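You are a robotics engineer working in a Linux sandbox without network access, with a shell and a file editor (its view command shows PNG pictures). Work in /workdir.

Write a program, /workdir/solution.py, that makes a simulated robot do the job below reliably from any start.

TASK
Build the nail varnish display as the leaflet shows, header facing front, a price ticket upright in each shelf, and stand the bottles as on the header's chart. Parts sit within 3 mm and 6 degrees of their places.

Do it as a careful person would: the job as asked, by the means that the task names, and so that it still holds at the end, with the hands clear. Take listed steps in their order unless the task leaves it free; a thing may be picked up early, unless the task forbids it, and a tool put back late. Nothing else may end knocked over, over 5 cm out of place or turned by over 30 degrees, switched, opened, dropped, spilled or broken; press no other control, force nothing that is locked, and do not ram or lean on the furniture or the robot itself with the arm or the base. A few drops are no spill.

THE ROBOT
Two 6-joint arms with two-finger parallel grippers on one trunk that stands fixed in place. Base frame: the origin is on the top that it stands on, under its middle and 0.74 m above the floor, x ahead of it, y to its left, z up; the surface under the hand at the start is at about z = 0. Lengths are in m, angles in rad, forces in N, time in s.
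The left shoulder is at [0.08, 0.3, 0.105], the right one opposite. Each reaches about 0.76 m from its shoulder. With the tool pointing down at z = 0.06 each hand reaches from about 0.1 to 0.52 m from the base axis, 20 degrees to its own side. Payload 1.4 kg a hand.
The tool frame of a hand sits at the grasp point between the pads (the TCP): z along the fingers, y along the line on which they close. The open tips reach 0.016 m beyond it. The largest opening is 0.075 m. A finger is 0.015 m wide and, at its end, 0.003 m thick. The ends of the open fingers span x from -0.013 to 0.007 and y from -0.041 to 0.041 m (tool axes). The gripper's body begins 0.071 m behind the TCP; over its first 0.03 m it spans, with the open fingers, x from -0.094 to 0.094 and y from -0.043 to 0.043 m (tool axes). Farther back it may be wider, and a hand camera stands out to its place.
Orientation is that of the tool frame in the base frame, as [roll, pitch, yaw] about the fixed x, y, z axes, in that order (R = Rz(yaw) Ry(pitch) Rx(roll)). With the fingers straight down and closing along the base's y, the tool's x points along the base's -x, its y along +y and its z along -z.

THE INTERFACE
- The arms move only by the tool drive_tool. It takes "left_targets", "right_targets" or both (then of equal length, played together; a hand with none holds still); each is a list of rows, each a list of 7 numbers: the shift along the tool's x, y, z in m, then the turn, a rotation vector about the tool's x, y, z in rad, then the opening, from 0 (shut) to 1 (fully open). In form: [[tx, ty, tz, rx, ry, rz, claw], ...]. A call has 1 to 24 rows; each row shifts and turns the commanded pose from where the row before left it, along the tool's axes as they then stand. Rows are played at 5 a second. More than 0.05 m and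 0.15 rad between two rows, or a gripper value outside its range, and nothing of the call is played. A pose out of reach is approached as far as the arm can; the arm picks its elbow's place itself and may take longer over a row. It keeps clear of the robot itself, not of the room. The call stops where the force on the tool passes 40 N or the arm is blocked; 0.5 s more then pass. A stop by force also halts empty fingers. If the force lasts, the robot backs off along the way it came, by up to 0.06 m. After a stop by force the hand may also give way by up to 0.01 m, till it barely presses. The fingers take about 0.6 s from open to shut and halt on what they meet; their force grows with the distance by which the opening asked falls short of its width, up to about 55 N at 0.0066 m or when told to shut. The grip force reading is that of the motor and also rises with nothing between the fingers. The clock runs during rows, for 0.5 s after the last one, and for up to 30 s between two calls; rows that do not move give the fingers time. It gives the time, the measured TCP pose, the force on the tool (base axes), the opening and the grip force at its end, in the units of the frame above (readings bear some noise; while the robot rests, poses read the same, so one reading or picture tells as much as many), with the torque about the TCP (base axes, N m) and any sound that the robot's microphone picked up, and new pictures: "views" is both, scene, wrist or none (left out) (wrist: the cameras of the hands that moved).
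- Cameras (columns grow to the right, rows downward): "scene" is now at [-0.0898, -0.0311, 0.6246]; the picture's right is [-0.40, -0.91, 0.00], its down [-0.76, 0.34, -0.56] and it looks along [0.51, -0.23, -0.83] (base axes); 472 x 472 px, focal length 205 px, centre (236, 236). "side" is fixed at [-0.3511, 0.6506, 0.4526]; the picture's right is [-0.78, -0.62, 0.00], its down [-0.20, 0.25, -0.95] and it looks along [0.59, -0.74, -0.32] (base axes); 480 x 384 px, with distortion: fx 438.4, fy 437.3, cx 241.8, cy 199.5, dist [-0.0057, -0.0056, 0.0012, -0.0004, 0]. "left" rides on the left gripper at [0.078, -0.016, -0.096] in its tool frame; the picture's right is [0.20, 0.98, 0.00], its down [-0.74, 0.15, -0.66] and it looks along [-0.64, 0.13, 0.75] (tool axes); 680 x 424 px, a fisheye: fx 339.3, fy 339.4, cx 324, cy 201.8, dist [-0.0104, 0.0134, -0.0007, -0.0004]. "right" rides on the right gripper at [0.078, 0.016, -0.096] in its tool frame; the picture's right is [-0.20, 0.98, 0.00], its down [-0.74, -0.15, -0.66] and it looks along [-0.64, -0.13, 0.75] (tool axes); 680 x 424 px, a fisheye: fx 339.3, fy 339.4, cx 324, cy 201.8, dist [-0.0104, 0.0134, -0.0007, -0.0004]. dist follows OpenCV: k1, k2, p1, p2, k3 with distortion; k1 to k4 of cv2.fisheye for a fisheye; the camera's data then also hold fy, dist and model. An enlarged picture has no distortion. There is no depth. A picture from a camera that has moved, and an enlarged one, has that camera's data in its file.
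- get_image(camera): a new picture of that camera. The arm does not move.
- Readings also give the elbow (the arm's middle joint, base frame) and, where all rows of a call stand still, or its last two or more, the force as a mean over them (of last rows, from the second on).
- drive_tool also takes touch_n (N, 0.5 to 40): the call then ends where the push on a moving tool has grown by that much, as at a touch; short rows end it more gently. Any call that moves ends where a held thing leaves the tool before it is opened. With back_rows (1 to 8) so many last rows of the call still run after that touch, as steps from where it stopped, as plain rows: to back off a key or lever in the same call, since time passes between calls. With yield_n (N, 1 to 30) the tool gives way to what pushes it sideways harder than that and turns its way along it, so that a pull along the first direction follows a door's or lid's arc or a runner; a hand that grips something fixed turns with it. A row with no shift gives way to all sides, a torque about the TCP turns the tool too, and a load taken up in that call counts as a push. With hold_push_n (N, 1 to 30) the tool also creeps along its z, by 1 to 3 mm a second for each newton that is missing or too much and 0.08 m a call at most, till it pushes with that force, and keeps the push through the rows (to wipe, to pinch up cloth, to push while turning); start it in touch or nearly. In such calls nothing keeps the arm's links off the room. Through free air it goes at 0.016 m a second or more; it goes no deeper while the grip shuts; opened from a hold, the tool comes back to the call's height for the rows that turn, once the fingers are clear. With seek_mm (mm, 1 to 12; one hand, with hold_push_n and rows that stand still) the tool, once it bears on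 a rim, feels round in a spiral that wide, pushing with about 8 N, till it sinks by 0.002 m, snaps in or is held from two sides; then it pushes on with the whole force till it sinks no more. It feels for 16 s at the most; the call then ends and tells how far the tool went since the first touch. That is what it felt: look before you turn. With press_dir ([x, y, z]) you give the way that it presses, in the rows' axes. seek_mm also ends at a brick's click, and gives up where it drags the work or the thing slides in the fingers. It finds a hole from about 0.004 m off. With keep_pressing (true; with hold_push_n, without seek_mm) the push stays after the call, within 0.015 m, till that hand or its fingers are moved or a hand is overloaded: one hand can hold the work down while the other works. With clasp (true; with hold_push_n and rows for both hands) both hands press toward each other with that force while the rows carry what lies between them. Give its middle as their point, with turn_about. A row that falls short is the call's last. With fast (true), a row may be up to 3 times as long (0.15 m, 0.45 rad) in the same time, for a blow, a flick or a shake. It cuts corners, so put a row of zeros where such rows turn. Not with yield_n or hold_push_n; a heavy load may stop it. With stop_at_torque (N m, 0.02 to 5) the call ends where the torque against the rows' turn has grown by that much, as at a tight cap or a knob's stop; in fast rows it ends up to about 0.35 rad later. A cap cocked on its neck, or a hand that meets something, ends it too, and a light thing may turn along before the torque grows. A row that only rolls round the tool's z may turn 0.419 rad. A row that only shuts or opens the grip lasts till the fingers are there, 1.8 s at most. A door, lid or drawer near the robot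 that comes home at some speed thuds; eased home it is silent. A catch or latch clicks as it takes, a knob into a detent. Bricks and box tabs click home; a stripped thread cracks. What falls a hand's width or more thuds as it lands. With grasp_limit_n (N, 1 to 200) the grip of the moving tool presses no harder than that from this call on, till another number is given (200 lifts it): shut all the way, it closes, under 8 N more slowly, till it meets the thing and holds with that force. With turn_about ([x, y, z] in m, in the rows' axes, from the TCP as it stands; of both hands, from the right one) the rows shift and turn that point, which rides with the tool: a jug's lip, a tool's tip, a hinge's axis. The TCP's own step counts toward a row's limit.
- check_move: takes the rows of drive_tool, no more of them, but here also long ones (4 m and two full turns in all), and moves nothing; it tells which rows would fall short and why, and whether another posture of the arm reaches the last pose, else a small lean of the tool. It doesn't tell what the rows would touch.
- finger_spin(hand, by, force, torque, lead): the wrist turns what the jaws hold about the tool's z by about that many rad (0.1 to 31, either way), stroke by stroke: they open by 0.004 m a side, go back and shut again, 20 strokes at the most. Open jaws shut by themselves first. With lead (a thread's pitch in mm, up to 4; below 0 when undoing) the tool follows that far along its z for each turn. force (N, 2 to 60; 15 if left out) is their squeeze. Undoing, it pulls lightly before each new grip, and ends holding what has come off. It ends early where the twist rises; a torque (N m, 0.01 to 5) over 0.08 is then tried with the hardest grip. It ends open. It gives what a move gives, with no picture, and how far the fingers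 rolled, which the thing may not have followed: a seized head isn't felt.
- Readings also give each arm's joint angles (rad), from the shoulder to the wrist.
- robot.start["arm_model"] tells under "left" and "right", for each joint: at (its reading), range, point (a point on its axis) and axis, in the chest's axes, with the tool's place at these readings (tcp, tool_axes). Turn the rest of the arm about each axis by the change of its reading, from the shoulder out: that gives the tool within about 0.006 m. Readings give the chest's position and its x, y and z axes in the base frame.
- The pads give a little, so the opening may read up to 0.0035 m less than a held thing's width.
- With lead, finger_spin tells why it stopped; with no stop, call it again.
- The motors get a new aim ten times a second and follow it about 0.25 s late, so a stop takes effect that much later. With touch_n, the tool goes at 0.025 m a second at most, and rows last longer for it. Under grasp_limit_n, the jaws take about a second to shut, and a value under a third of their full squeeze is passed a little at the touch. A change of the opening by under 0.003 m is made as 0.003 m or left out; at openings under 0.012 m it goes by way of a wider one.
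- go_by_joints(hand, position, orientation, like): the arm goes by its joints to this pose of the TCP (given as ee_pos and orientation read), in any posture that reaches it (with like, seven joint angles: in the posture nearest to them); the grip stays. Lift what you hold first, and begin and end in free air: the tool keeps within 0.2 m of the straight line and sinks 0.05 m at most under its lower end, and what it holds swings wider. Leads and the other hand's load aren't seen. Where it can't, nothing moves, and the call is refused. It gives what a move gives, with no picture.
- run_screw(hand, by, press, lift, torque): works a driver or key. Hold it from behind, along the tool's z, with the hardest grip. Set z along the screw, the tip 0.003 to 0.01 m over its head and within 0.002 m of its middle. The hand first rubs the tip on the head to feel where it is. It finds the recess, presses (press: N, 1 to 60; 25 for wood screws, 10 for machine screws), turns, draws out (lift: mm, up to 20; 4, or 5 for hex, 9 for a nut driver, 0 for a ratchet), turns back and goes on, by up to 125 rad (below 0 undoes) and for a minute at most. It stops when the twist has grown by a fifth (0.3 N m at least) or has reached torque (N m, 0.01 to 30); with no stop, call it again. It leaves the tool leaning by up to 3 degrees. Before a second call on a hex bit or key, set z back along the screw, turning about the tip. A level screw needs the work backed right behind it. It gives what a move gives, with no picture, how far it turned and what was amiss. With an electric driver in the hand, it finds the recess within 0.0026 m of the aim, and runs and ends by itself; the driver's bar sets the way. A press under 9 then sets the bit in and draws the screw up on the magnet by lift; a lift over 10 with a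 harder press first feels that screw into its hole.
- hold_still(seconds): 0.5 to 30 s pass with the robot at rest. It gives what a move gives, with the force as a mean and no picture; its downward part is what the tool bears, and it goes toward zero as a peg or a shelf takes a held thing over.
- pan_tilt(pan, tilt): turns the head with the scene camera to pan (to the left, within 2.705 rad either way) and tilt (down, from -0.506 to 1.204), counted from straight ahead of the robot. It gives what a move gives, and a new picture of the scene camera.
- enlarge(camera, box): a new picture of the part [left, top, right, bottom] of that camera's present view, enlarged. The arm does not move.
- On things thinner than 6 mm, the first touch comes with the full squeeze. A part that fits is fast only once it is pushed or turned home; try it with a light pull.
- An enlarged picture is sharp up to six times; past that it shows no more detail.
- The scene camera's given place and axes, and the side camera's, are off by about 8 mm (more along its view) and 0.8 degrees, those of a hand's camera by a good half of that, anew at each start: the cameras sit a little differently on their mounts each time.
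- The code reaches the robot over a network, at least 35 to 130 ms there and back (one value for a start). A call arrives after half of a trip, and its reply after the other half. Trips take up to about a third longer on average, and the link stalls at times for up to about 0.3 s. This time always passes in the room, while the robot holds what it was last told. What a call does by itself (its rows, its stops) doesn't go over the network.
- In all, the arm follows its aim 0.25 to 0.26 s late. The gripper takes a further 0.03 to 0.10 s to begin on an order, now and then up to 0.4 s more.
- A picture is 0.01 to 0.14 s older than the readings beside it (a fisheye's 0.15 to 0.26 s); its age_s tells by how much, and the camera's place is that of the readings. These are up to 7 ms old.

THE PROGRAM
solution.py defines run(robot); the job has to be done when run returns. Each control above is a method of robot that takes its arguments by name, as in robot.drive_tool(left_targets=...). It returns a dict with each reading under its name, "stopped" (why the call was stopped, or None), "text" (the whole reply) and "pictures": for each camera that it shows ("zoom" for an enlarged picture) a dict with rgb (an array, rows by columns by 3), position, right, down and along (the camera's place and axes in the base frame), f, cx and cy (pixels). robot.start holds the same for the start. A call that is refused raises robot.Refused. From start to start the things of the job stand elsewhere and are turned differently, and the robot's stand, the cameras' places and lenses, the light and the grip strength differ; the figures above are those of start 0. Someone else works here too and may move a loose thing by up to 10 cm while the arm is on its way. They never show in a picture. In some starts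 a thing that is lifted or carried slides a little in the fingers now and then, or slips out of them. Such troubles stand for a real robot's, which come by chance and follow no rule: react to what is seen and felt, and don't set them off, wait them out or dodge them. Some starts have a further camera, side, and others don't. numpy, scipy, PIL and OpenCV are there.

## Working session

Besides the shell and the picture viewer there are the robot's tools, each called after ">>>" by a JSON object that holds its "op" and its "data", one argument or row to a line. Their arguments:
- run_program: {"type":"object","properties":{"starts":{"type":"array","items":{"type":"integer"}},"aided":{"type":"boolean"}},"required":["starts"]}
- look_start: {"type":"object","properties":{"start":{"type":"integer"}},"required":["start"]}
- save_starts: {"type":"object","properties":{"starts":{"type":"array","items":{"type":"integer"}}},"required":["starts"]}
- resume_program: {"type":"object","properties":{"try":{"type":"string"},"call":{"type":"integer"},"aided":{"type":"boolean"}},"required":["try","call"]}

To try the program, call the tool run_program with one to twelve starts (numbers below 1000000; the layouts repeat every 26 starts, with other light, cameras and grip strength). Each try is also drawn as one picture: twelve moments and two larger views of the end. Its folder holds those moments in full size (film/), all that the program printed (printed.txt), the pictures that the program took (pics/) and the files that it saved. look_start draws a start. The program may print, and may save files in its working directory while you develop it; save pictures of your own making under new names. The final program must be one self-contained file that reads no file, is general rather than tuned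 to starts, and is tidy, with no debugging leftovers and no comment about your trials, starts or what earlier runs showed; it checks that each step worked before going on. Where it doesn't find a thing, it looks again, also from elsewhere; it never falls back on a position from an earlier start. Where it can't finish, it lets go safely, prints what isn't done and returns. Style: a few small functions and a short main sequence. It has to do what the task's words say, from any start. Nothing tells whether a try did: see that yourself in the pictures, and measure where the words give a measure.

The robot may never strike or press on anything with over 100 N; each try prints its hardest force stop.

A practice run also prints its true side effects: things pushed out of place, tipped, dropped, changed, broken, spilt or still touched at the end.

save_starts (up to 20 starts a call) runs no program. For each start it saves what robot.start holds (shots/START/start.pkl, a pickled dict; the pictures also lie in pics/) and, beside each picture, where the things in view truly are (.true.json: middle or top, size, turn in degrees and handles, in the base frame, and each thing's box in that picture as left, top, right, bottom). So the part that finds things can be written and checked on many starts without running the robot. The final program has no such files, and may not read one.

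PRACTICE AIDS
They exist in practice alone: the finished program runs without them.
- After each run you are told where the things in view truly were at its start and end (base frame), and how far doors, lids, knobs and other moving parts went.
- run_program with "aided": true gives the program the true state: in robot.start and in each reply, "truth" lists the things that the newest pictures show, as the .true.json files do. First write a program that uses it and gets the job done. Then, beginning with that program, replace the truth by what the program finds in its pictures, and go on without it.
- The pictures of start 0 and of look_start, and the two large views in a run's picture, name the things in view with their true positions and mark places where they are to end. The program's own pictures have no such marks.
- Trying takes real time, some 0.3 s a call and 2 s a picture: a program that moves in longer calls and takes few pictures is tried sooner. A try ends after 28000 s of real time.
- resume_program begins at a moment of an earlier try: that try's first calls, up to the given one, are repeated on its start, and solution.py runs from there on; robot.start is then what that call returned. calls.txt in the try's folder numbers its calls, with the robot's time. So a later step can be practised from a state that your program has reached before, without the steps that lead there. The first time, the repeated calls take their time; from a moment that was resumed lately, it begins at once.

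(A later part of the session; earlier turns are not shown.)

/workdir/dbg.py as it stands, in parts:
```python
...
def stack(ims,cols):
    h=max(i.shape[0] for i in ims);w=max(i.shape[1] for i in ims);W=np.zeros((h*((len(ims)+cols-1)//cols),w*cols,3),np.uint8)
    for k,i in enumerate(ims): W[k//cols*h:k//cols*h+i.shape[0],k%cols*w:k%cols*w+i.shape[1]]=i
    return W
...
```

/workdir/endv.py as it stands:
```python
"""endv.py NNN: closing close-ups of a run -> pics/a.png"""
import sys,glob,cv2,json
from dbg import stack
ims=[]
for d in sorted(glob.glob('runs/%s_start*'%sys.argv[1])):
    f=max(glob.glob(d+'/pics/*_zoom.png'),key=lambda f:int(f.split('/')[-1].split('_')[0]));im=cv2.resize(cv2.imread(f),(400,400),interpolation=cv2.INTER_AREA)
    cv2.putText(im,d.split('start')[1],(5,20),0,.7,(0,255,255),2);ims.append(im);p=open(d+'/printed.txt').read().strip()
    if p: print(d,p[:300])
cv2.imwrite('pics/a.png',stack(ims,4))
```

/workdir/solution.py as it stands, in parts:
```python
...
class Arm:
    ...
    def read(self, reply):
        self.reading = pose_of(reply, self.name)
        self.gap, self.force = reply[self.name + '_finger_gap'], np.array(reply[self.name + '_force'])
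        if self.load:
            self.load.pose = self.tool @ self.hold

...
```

>>> {"op": "run_program", "data": {
  "starts": [612,620,508,568,593,597,584,590]
}}

```text
start 612: the program ran to its end; ended at 1556 s after 998 calls; force stops 0; side effects: none; picture: runs/064_start612/film.png
truly, at the start (base frame, m): black display base middle [0.375, -0.329, 0.013], turned -178.0 degrees; purple stepped side middle [0.418, -0.464, 0.062], turned -87.0 degrees; purple stepped side middle [0.421, -0.52, 0.062], turned -87.0 degrees; white shelf bar middle [0.193, -0.16, 0.008], turned -153.0 degrees; white shelf bar middle [0.339, -0.093, 0.008], turned -92.0 degrees; white shelf bar middle [0.408, 0.024, 0.008], turned 86.0 degrees; pink header card middle [0.545, -0.165, 0.074], turned -56.0 degrees; yellow price ticket middle [0.398, -0.61, 0.023], turned -116.0 degrees; yellow price ticket middle [0.443, -0.632, 0.023], turned -116.0 degrees; yellow price ticket middle [0.488, -0.654, 0.023], turned -116.0 degrees; red nail varnish middle [0.304, -0.57, 0.033], turned -170.0 degrees; pink nail varnish middle [0.113, -0.498, 0.033], turned -96.0 degrees; orange nail varnish middle [0.125, -0.668, 0.033], turned 103.0 degrees; yellow nail varnish middle [0.184, -0.364, 0.033], turned -96.0 degrees; green nail varnish middle [0.258, -0.449, 0.033], turned -95.0 degrees; teal nail varnish middle [0.262, -0.557, 0.033], turned -85.0 degrees
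truly, at the end (base frame, m): black display base middle [0.414, -0.282, 0.013], turned -76.0 degrees; purple stepped side middle [0.398, -0.214, 0.063], turned -76.0 degrees; purple stepped side middle [0.431, -0.35, 0.063], turned -76.0 degrees; white shelf bar middle [0.45, -0.273, 0.095], turned -76.0 degrees; white shelf bar middle [0.405, -0.285, 0.067], turned -76.0 degrees; white shelf bar middle [0.359, -0.295, 0.039], turned -76.0 degrees; pink header card middle [0.482, -0.265, 0.159], turned -76.0 degrees; yellow price ticket middle [0.436, -0.278, 0.109], turned -76.0 degrees; yellow price ticket middle [0.39, -0.29, 0.081], turned -76.0 degrees; yellow price ticket middle [0.481, -0.651, 0.017], turned -124.0 degrees; red nail varnish middle [0.304, -0.57, 0.033], turned -170.0 degrees; pink nail varnish middle [0.113, -0.498, 0.033], turned -96.0 degrees; orange nail varnish middle [0.125, -0.668, 0.033], turned 103.0 degrees; yellow nail varnish middle [0.184, -0.364, 0.033], turned -96.0 degrees; green nail varnish middle [0.258, -0.449, 0.033], turned -95.0 degrees; teal nail varnish middle [0.262, -0.557, 0.033], turned -85.0 degrees
Stopped: the ticket has not reached its place
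Not done: ticket 3, bottle 1, bottle 2, bottle 3, bottle 4, bottle 5, bottle 6, bottle 7, bottle 8, bottle 9

start 620: the program ran to its end; ended at 2103 s after 1246 calls; force stops 0; side effects: none; picture: runs/064_start620/film.png
truly, at the start (base frame, m): black display base middle [0.393, -0.317, 0.013], turned -176.0 degrees; purple stepped side middle [0.434, -0.456, 0.062], turned -95.0 degrees; purple stepped side middle [0.429, -0.512, 0.062], turned -95.0 degrees; white shelf bar middle [0.113, -0.101, 0.008], turned -67.0 degrees; white shelf bar middle [0.373, -0.087, 0.008], turned -87.0 degrees; white shelf bar middle [0.58, -0.079, 0.008], turned 88.0 degrees; pink header card middle [0.512, -0.064, 0.074], turned -86.0 degrees; yellow price ticket middle [0.383, -0.636, 0.023], turned -126.0 degrees; yellow price ticket middle [0.423, -0.665, 0.023], turned -126.0 degrees; yellow price ticket middle [0.464, -0.694, 0.023], turned -126.0 degrees; red nail varnish middle [0.183, -0.57, 0.033], turned 27.0 degrees; pink nail varnish middle [0.107, -0.51, 0.033], turned -105.0 degrees; orange nail varnish middle [0.109, -0.636, 0.033], turned -54.0 degrees; yellow nail varnish middle [0.192, -0.419, 0.033], turned -112.0 degrees; green nail varnish middle [0.273, -0.443, 0.033], turned -110.0 degrees; teal nail varnish middle [0.306, -0.57, 0.033], turned 154.0 degrees
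truly, at the end (base frame, m): black display base middle [0.393, -0.317, 0.013], turned -176.0 degrees; purple stepped side middle [0.463, -0.312, 0.063], turned -176.0 degrees; purple stepped side middle [0.323, -0.322, 0.063], turned -176.0 degrees; white shelf bar middle [0.389, -0.261, 0.039], turned -176.0 degrees; white shelf bar middle [0.392, -0.308, 0.067], turned -176.0 degrees; white shelf bar middle [0.396, -0.353, 0.095], turned -176.0 degrees; pink header card middle [0.398, -0.386, 0.159], turned -176.0 degrees; yellow price ticket middle [0.395, -0.338, 0.109], turned 4.0 degrees; yellow price ticket middle [0.392, -0.293, 0.081], turned 4.0 degrees; yellow price ticket middle [0.387, -0.245, 0.053], turned -176.0 degrees; red nail varnish middle [0.43, -0.263, 0.069], turned 95.0 degrees; pink nail varnish middle [0.389, -0.266, 0.069], turned -160.0 degrees; orange nail varnish middle [0.349, -0.269, 0.069], turned 41.0 degrees; yellow nail varnish middle [0.433, -0.311, 0.097], turned -69.0 degrees; green nail varnish middle [0.393, -0.314, 0.097], turned 153.0 degrees; teal nail varnish middle [0.354, -0.317, 0.097], turned 122.0 degrees

start 508: the program ran to its end; ended at 1725 s after 1091 calls; force stops 0; side effects: none; picture: runs/064_start508/film.png
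truly, at the start (base frame, m): black display base middle [0.375, -0.329, 0.013], turned -178.0 degrees; purple stepped side middle [0.418, -0.464, 0.062], turned -87.0 degrees; purple stepped side middle [0.421, -0.52, 0.062], turned -87.0 degrees; white shelf bar middle [0.193, -0.16, 0.008], turned -153.0 degrees; white shelf bar middle [0.339, -0.093, 0.008], turned -92.0 degrees; white shelf bar middle [0.408, 0.024, 0.008], turned 86.0 degrees; pink header card middle [0.545, -0.165, 0.074], turned -56.0 degrees; yellow price ticket middle [0.398, -0.61, 0.023], turned -116.0 degrees; yellow price ticket middle [0.443, -0.632, 0.023], turned -116.0 degrees; yellow price ticket middle [0.488, -0.654, 0.023], turned -116.0 degrees; red nail varnish middle [0.304, -0.57, 0.033], turned -170.0 degrees; pink nail varnish middle [0.113, -0.498, 0.033], turned -96.0 degrees; orange nail varnish middle [0.125, -0.668, 0.033], turned 103.0 degrees; yellow nail varnish middle [0.184, -0.364, 0.033], turned -96.0 degrees; green nail varnish middle [0.258, -0.449, 0.033], turned -95.0 degrees; teal nail varnish middle [0.262, -0.557, 0.033], turned -85.0 degrees
truly, at the end (base frame, m): black display base middle [0.409, -0.276, 0.013], turned -72.0 degrees; purple stepped side middle [0.388, -0.21, 0.063], turned -72.0 degrees; purple stepped side middle [0.431, -0.343, 0.063], turned -72.0 degrees; white shelf bar middle [0.445, -0.265, 0.095], turned -72.0 degrees; white shelf bar middle [0.357, -0.294, 0.039], turned -72.0 degrees; white shelf bar middle [0.401, -0.279, 0.067], turned -72.0 degrees; pink header card middle [0.476, -0.255, 0.159], turned -72.0 degrees; yellow price ticket middle [0.386, -0.283, 0.081], turned -72.0 degrees; yellow price ticket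 middle [0.43, -0.268, 0.109], turned -72.0 degrees; yellow price ticket middle [0.342, -0.298, 0.053], turned -72.0 degrees; red nail varnish middle [0.352, -0.254, 0.069], turned -145.0 degrees; pink nail varnish middle [0.364, -0.292, 0.069], turned 16.0 degrees; orange nail varnish middle [0.376, -0.33, 0.069], turned -146.0 degrees; yellow nail varnish middle [0.395, -0.239, 0.097], turned -105.0 degrees; green nail varnish middle [0.407, -0.277, 0.097], turned -44.0 degrees; teal nail varnish middle [0.419, -0.314, 0.097], turned -42.0 degrees

start 568: the program ran to its end; ended at 1980 s after 1220 calls; force stops 0; side effects: none; picture: runs/064_start568/film.png
truly, at the start (base frame, m): black display base middle [0.393, -0.317, 0.013], turned -176.0 degrees; purple stepped side middle [0.434, -0.456, 0.062], turned -95.0 degrees; purple stepped side middle [0.429, -0.512, 0.062], turned -95.0 degrees; white shelf bar middle [0.113, -0.101, 0.008], turned -67.0 degrees; white shelf bar middle [0.373, -0.087, 0.008], turned -87.0 degrees; white shelf bar middle [0.58, -0.079, 0.008], turned 88.0 degrees; pink header card middle [0.512, -0.064, 0.074], turned -86.0 degrees; yellow price ticket middle [0.383, -0.636, 0.023], turned -126.0 degrees; yellow price ticket middle [0.423, -0.665, 0.023], turned -126.0 degrees; yellow price ticket middle [0.464, -0.694, 0.023], turned -126.0 degrees; red nail varnish middle [0.183, -0.57, 0.033], turned 27.0 degrees; pink nail varnish middle [0.107, -0.51, 0.033], turned -105.0 degrees; orange nail varnish middle [0.109, -0.636, 0.033], turned -54.0 degrees; yellow nail varnish middle [0.192, -0.419, 0.033], turned -112.0 degrees; green nail varnish middle [0.273, -0.443, 0.033], turned -110.0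 degrees; teal nail varnish middle [0.306, -0.57, 0.033], turned 154.0 degrees
truly, at the end (base frame, m): black display base middle [0.393, -0.317, 0.013], turned -176.0 degrees; purple stepped side middle [0.463, -0.313, 0.063], turned -176.0 degrees; purple stepped side middle [0.323, -0.322, 0.063], turned -176.0 degrees; white shelf bar middle [0.389, -0.262, 0.039], turned -176.0 degrees; white shelf bar middle [0.393, -0.308, 0.067], turned -176.0 degrees; white shelf bar middle [0.395, -0.353, 0.095], turned -176.0 degrees; pink header card middle [0.398, -0.387, 0.159], turned -176.0 degrees; yellow price ticket middle [0.395, -0.338, 0.109], turned 4.0 degrees; yellow price ticket middle [0.392, -0.292, 0.081], turned 4.0 degrees; yellow price ticket middle [0.387, -0.246, 0.053], turned -176.0 degrees; red nail varnish middle [0.429, -0.264, 0.069], turned 95.0 degrees; pink nail varnish middle [0.389, -0.267, 0.069], turned -155.0 degrees; orange nail varnish middle [0.349, -0.271, 0.069], turned 20.0 degrees; yellow nail varnish middle [0.434, -0.311, 0.097], turned -69.0 degrees; green nail varnish middle [0.393, -0.314, 0.097], turned 153.0 degrees; teal nail varnish middle [0.354, -0.317, 0.097], turned 124.0 degrees

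start 593: the program ran to its end; ended at 1662 s after 1083 calls; force stops 0; side effects: none; picture: runs/064_start593/film.png
truly, at the start (base frame, m): black display base middle [0.411, -0.209, 0.013], turned 72.0 degrees; purple stepped side middle [0.429, -0.371, 0.062], turned -86.0 degrees; purple stepped side middle [0.433, -0.427, 0.062], turned -86.0 degrees; white shelf bar middle [0.225, -0.025, 0.008], turned -87.0 degrees; white shelf bar middle [0.35, 0.091, 0.008], turned -134.0 degrees; white shelf bar middle [0.104, -0.134, 0.008], turned -59.0 degrees; pink header card middle [0.545, 0.011, 0.074], turned -87.0 degrees; yellow price ticket middle [0.38, -0.558, 0.023], turned -72.0 degrees; yellow price ticket middle [0.428, -0.543, 0.023], turned -72.0 degrees; yellow price ticket middle [0.476, -0.528, 0.023], turned -72.0 degrees; red nail varnish middle [0.295, -0.473, 0.033], turned -57.0 degrees; pink nail varnish middle [0.187, -0.373, 0.033], turned -75.0 degrees; orange nail varnish middle [0.224, -0.595, 0.033], turned -75.0 degrees; yellow nail varnish middle [0.251, -0.234, 0.033], turned -58.0 degrees; green nail varnish middle [0.242, -0.361, 0.033], turned 134.0 degrees; teal nail varnish middle [0.181, -0.52, 0.033], turned -92.0 degrees
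truly, at the end (base frame, m): black display base middle [0.386, -0.153, 0.013], turned -134.0 degrees; purple stepped side middle [0.436, -0.103, 0.063], turned -134.0 degrees; purple stepped side middle [0.338, -0.204, 0.063], turned -134.0 degrees; white shelf bar middle [0.38, -0.147, 0.067], turned -134.0 degrees; white shelf bar middle [0.414, -0.179, 0.095], turned -134.0 degrees; white shelf bar middle [0.346, -0.115, 0.039], turned -134.0 degrees; pink header card middle [0.437, -0.202, 0.159], turned -134.0 degrees; yellow price ticket middle [0.403, -0.167, 0.109], turned 46.0 degrees; yellow price ticket middle [0.369, -0.136, 0.081], turned 46.0 degrees; yellow price ticket middle [0.335, -0.104, 0.053], turned 46.0 degrees; red nail varnish middle [0.379, -0.09, 0.069], turned 6.0 degrees; pink nail varnish middle [0.351, -0.119, 0.069], turned 6.0 degrees; orange nail varnish middle [0.324, -0.148, 0.069], turned -58.0 degrees; yellow nail varnish middle [0.412, -0.123, 0.097], turned -58.0 degrees; green nail varnish middle [0.385, -0.152, 0.097], turned 89.0 degrees; teal nail varnish middle [0.358, -0.18, 0.097], turned -91.0 degrees

start 597: the program ran to its end; ended at 2132 s after 1416 calls; force stops 0; side effects: none; picture: runs/064_start597/film.png
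truly, at the start (base frame, m): black display base middle [0.36, 0.142, 0.013], turned 172.0 degrees; purple stepped side middle [0.43, -0.062, 0.062], turned -75.0 degrees; purple stepped side middle [0.444, -0.116, 0.062], turned -75.0 degrees; white shelf bar middle [0.132, 0.148, 0.008], turned 30.0 degrees; white shelf bar middle [0.386, 0.406, 0.008], turned 93.0 degrees; white shelf bar middle [0.573, 0.175, 0.008], turned -4.0 degrees; pink header card middle [0.476, 0.357, 0.074], turned -101.0 degrees; yellow price ticket middle [0.383, -0.243, 0.023], turned -82.0 degrees; yellow price ticket middle [0.432, -0.236, 0.023], turned -82.0 degrees; yellow price ticket middle [0.482, -0.228, 0.023], turned -82.0 degrees; red nail varnish middle [0.329, -0.148, 0.033], turned -95.0 degrees; pink nail varnish middle [0.247, -0.165, 0.033], turned 127.0 degrees; orange nail varnish middle [0.225, -0.308, 0.033], turned -105.0 degrees; yellow nail varnish middle [0.308, 0.006, 0.033], turned -104.0 degrees; green nail varnish middle [0.227, -0.012, 0.033], turned -117.0 degrees; teal nail varnish middle [0.199, -0.16, 0.033], turned -101.0 degrees
truly, at the end (base frame, m): black display base middle [0.38, 0.109, 0.013], turned -158.0 degrees; purple stepped side middle [0.445, 0.136, 0.063], turned -158.0 degrees; purple stepped side middle [0.316, 0.083, 0.063], turned -158.0 degrees; white shelf bar middle [0.36, 0.161, 0.039], turned -158.0 degrees; white shelf bar middle [0.377, 0.118, 0.067], turned -158.0 degrees; white shelf bar middle [0.394, 0.075, 0.095], turned -158.0 degrees; pink header card middle [0.406, 0.045, 0.159], turned -158.0 degrees; yellow price ticket middle [0.389, 0.089, 0.109], turned 22.0 degrees; yellow price ticket middle [0.355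, 0.176, 0.053], turned -158.0 degrees; yellow price ticket middle [0.372, 0.133, 0.081], turned 22.0 degrees; red nail varnish middle [0.4, 0.17, 0.069], turned -125.0 degrees; pink nail varnish middle [0.363, 0.155, 0.069], turned 133.0 degrees; orange nail varnish middle [0.326, 0.14, 0.069], turned -80.0 degrees; yellow nail varnish middle [0.417, 0.129, 0.097], turned -95.0 degrees; green nail varnish middle [0.38, 0.112, 0.097], turned -97.0 degrees; teal nail varnish middle [0.342, 0.097, 0.097], turned -136.0 degrees

start 584: the program ran to its end; ended at 1661 s after 1069 calls; force stops 0; side effects: none; picture: runs/064_start584/film.png
truly, at the start (base frame, m): black display base middle [0.385, 0.1, 0.013], turned -13.0 degrees; purple stepped side middle [0.418, -0.086, 0.062], turned -79.0 degrees; purple stepped side middle [0.429, -0.141, 0.062], turned -79.0 degrees; white shelf bar middle [0.156, 0.09, 0.008], turned -111.0 degrees; white shelf bar middle [0.199, 0.383, 0.008], turned 159.0 degrees; white shelf bar middle [0.402, 0.354, 0.008], turned -88.0 degrees; pink header card middle [0.582, 0.251, 0.074], turned -52.0 degrees; yellow price ticket middle [0.39, -0.277, 0.023], turned -62.0 degrees; yellow price ticket middle [0.434, -0.254, 0.023], turned -62.0 degrees; yellow price ticket middle [0.478, -0.231, 0.023], turned -62.0 degrees; red nail varnish middle [0.302, -0.156, 0.033], turned -100.0 degrees; pink nail varnish middle [0.14, -0.059, 0.033], turned -122.0 degrees; orange nail varnish middle [0.156, -0.217, 0.033], turned -63.0 degrees; yellow nail varnish middle [0.321, -0.037, 0.033], turned -78.0 degrees; green nail varnish middle [0.244, -0.04, 0.033], turned -82.0 degrees; teal nail varnish middle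 [0.317, -0.243, 0.033], turned -112.0 degrees
truly, at the end (base frame, m): black display base middle [0.385, 0.1, 0.013], turned -13.0 degrees; purple stepped side middle [0.453, 0.084, 0.063], turned -13.0 degrees; purple stepped side middle [0.317, 0.117, 0.063], turned -13.0 degrees; white shelf bar middle [0.373, 0.046, 0.039], turned -14.0 degrees; white shelf bar middle [0.393, 0.135, 0.095], turned -13.0 degrees; white shelf bar middle [0.382, 0.091, 0.067], turned -13.0 degrees; pink header card middle [0.401, 0.167, 0.159], turned -14.0 degrees; yellow price ticket middle [0.37, 0.031, 0.053], turned -14.0 degrees; yellow price ticket middle [0.389, 0.121, 0.109], turned -13.0 degrees; yellow price ticket middle [0.38, 0.075, 0.081], turned -13.0 degrees; red nail varnish middle [0.336, 0.062, 0.069], turned -103.0 degrees; pink nail varnish middle [0.375, 0.052, 0.069], turned -177.0 degrees; orange nail varnish middle [0.414, 0.043, 0.069], turned 29.0 degrees; yellow nail varnish middle [0.346, 0.106, 0.097], turned -68.0 degrees; green nail varnish middle [0.385, 0.096, 0.097], turned -100.0 degrees; teal nail varnish middle [0.423, 0.088, 0.097], turned -92.0 degrees

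start 590: the program ran to its end; ended at 1652 s after 1099 calls; force stops 0; side effects: none; picture: runs/064_start590/film.png
truly, at the start (base frame, m): black display base middle [0.387, 0.064, 0.013], turned -2.0 degrees; purple stepped side middle [0.412, -0.076, 0.062], turned -91.0 degrees; purple stepped side middle [0.411, -0.132, 0.062], turned -91.0 degrees; white shelf bar middle [0.228, 0.24, 0.008], turned 106.0 degrees; white shelf bar middle [0.349, 0.276, 0.008], turned -104.0 degrees; white shelf bar middle [0.62, 0.269, 0.008], turned 51.0 degrees; pink header card middle [0.482, 0.357, 0.073], turned -98.0 degrees; yellow price ticket middle [0.357, -0.23, 0.023], turned -92.0 degrees; yellow price ticket middle [0.407, -0.232, 0.023], turned -92.0 degrees; yellow price ticket middle [0.457, -0.233, 0.023], turned -92.0 degrees; red nail varnish middle [0.296, -0.159, 0.033], turned -88.0 degrees; pink nail varnish middle [0.178, -0.06, 0.033], turned -52.0 degrees; orange nail varnish middle [0.114, -0.166, 0.033], turned -93.0 degrees; yellow nail varnish middle [0.297, -0.058, 0.033], turned -80.0 degrees; green nail varnish middle [0.175, 0.008, 0.033], turned 34.0 degrees; teal nail varnish middle [0.206, -0.176, 0.033], turned -93.0 degrees
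truly, at the end (base frame, m): black display base middle [0.387, 0.064, 0.013], turned -2.0 degrees; purple stepped side middle [0.456, 0.061, 0.063], turned -3.0 degrees; purple stepped side middle [0.317, 0.067, 0.063], turned -3.0 degrees; white shelf bar middle [0.383, 0.009, 0.039], turned -2.0 degrees; white shelf bar middle [0.387, 0.055, 0.067], turned -3.0 degrees; white shelf bar middle [0.388, 0.101, 0.095], turned -2.0 degrees; pink header card middle [0.39, 0.134, 0.159], turned -3.0 degrees; yellow price ticket middle [0.388, 0.086, 0.109], turned -2.0 degrees; yellow price ticket middle [0.386, 0.039, 0.081], turned -3.0 degrees; yellow price ticket middle [0.382, -0.007, 0.053], turned 178.0 degrees; red nail varnish middle [0.344, 0.018, 0.069], turned -6.0 degrees; pink nail varnish middle [0.383, 0.016, 0.069], turned -71.0 degrees; orange nail varnish middle [0.424, 0.014, 0.069], turned 126.0 degrees; yellow nail varnish middle [0.347, 0.063, 0.097], turned -42.0 degrees; green nail varnish middle [0.388, 0.061, 0.097], turned 29.0 degrees; teal nail varnish middle [0.428, 0.059, 0.097], turned -92.0 degrees
```

```bash
cd /workdir; cmp solution.py final_v6.py; python3 endv.py 064; cp pics/a.png pics/b.png; awk '$2>880 && $4=="enlarge"{printf "%s:%s ",$1,$2}' runs/064_start612/calls.txt; python3 - <<'E'
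import glob,cv2,numpy as np,json
from dbg import stack
d='runs/064_start612';C=[l.split() for l in open(d+'/calls.txt')]
E=[(int(c[0]),float(c[1])) for c in C if c[3]=='enlarge'];F=sorted(glob.glob(d+'/pics/*_zoom.png'),key=lambda f:int(f.split('/')[-1].split('_')[0]))
k=[i for i,e in enumerate(E) if e[1]>900];k=[k[int(j)] for j in np.linspace(0,len(k)-1,30)]
ims=[]
for i in k:
    im=cv2.imread(F[i]);im=cv2.resize(im[60:380,160:580],(280,213),interpolation=cv2.INTER_AREA);im=(255*(im/255.)**.7).astype(np.uint8);cv2.putText(im,'c%d %.0fs'%E[i],(5,20),0,.6,(0,255,255),2);ims.append(im)
cv2.imwrite('pics/a.png',stack(ims,6))
E
```

```text
runs/064_start612 Stopped: the ticket has not reached its place
Not done: ticket 3, bottle 1, bottle 2, bottle 3, bottle 4, bottle 5, bottle 6, bottle 7, bottle 8, bottle 9
570:883.3 575:890.5 582:905.4 587:912.8 592:920.1 599:930.9 606:937.4 609:940.9 616:951.9 627:967.6 632:974.5 633:975.2 636:979.6 643:994.9 650:1006.3 651:1006.9 654:1012.1 657:1017.6 662:1025.1 669:1036.4 678:1051.2 679:1051.9 682:1057.0 685:1062.6 690:1070.5 697:1081.5 698:1082.2 701:1087.3 702:1088.1 707:1095.5 714:1110.3 719:1117.3 724:1125.0 729:1132.5 734:1140.2 739:1147.7 742:1150.9 749:1166.0 754:1173.4 759:1181.1 764:1189.0 769:1196.4 774:1203.9 777:1207.1 784:1221.5 789:1229.2 794:1236.7 799:1244.5 804:1252.2 809:1259.9 812:1263.2 819:1277.5 824:1284.8 829:1292.2 834:1300.1 839:1307.4 844:1314.8 847:1318.0 850:1321.9 857:1337.0 862:1344.7 867:1352.3 872:1360.0 877:1367.5 882:1375.1 885:1378.3 892:1393.6 897:1400.4 902:1407.9 907:1415.3 912:1422.7 917:1430.0 920:1433.2 927:1447.7 932:1454.8 937:1462.0 942:1469.5 947:1476.8 952:1484.2 955:1487.4 962:1501.9 967:1509.3 972:1516.6 977:1523.8 982:1531.2 987:1538.7 990:1541.9 
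```

View /workdir/pics/b.png

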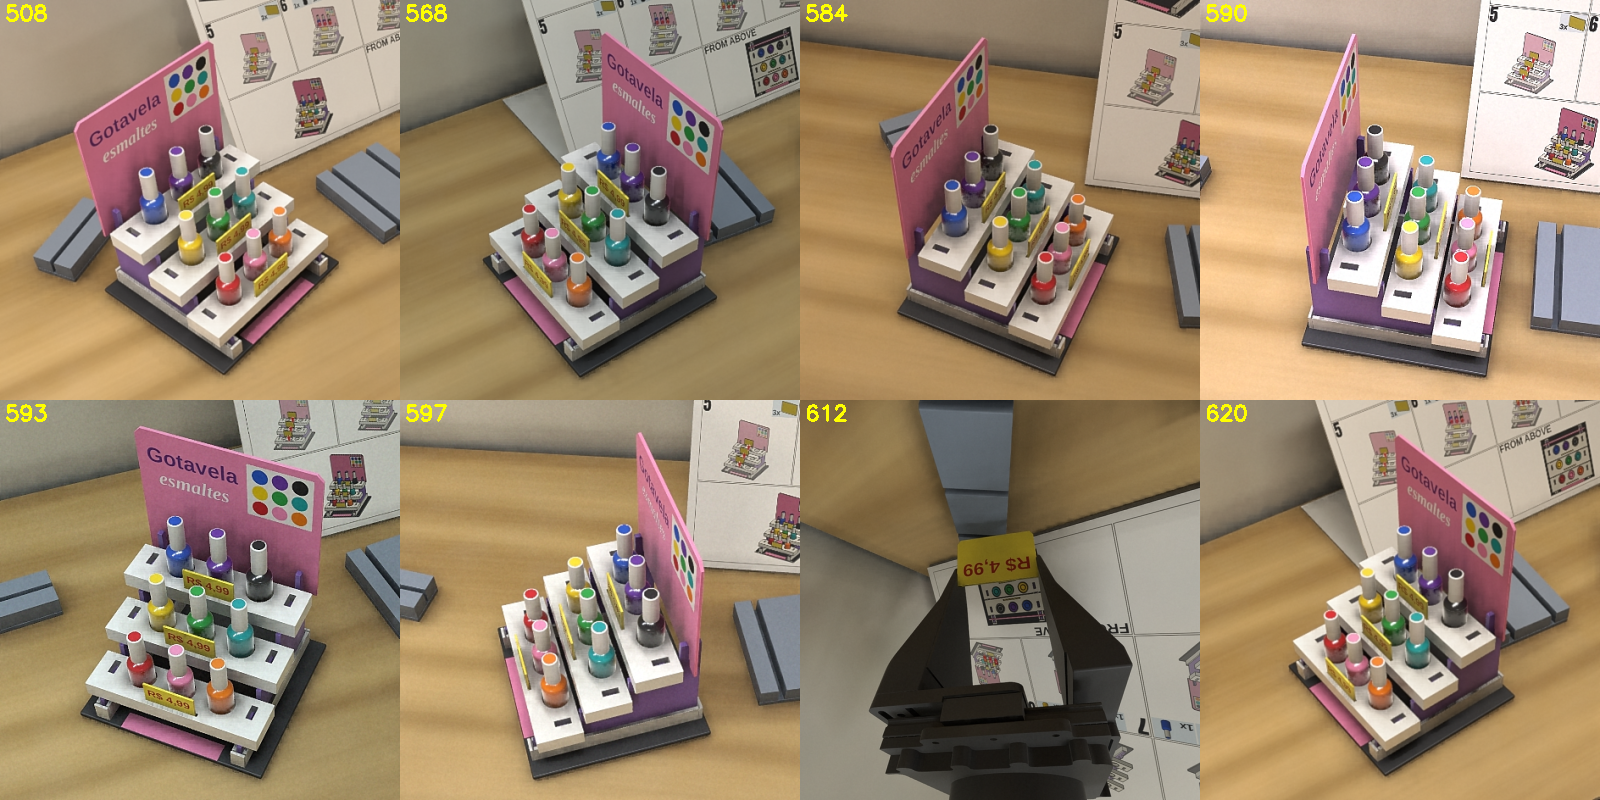

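View /workdir/pics/a.png

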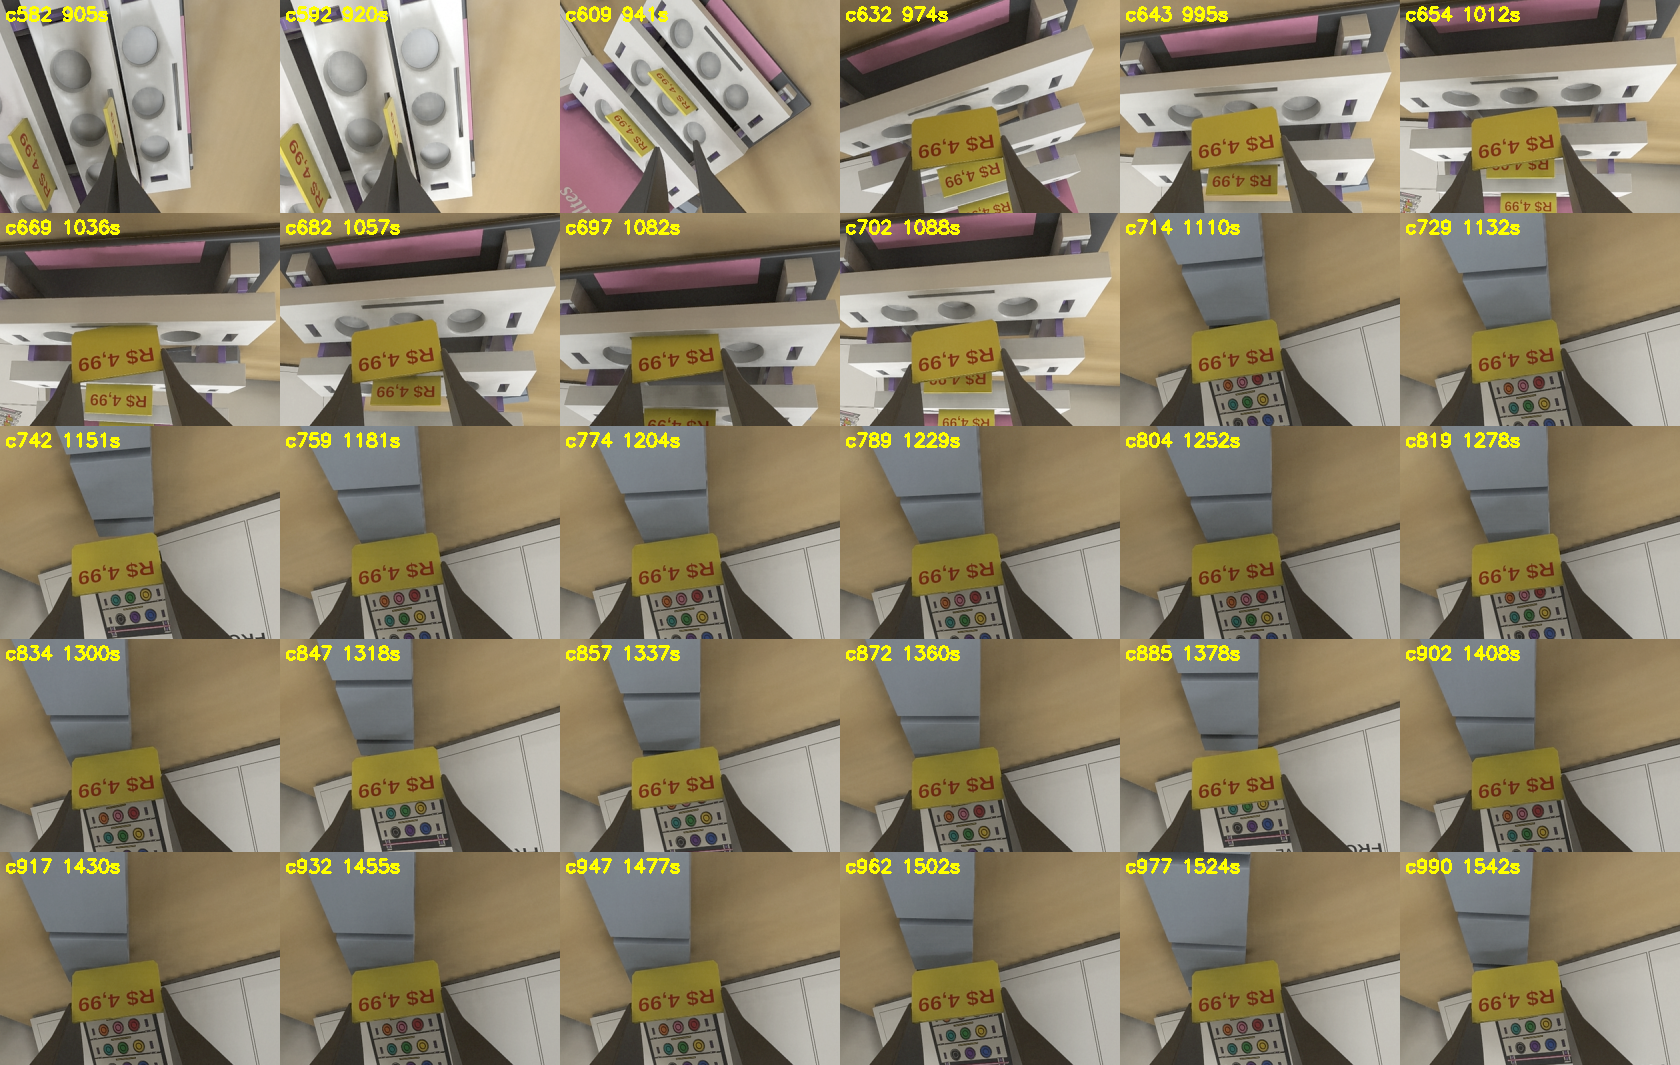

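```bash
cd /workdir; cmp solution.py final_v6.py && echo same; wc -l solution.py; python3 -c "import ast;ast.parse(open('solution.py').read());print('ok')"; grep -nE "open\(|pickle|truth|imwrite|\.save\(|np\.load" solution.py | head; grep -nE "#.*(start [0-9]|run [0-9]|trial|try [0-9])" solution.py | head
```

```text
same
2157 solution.py
ok
```

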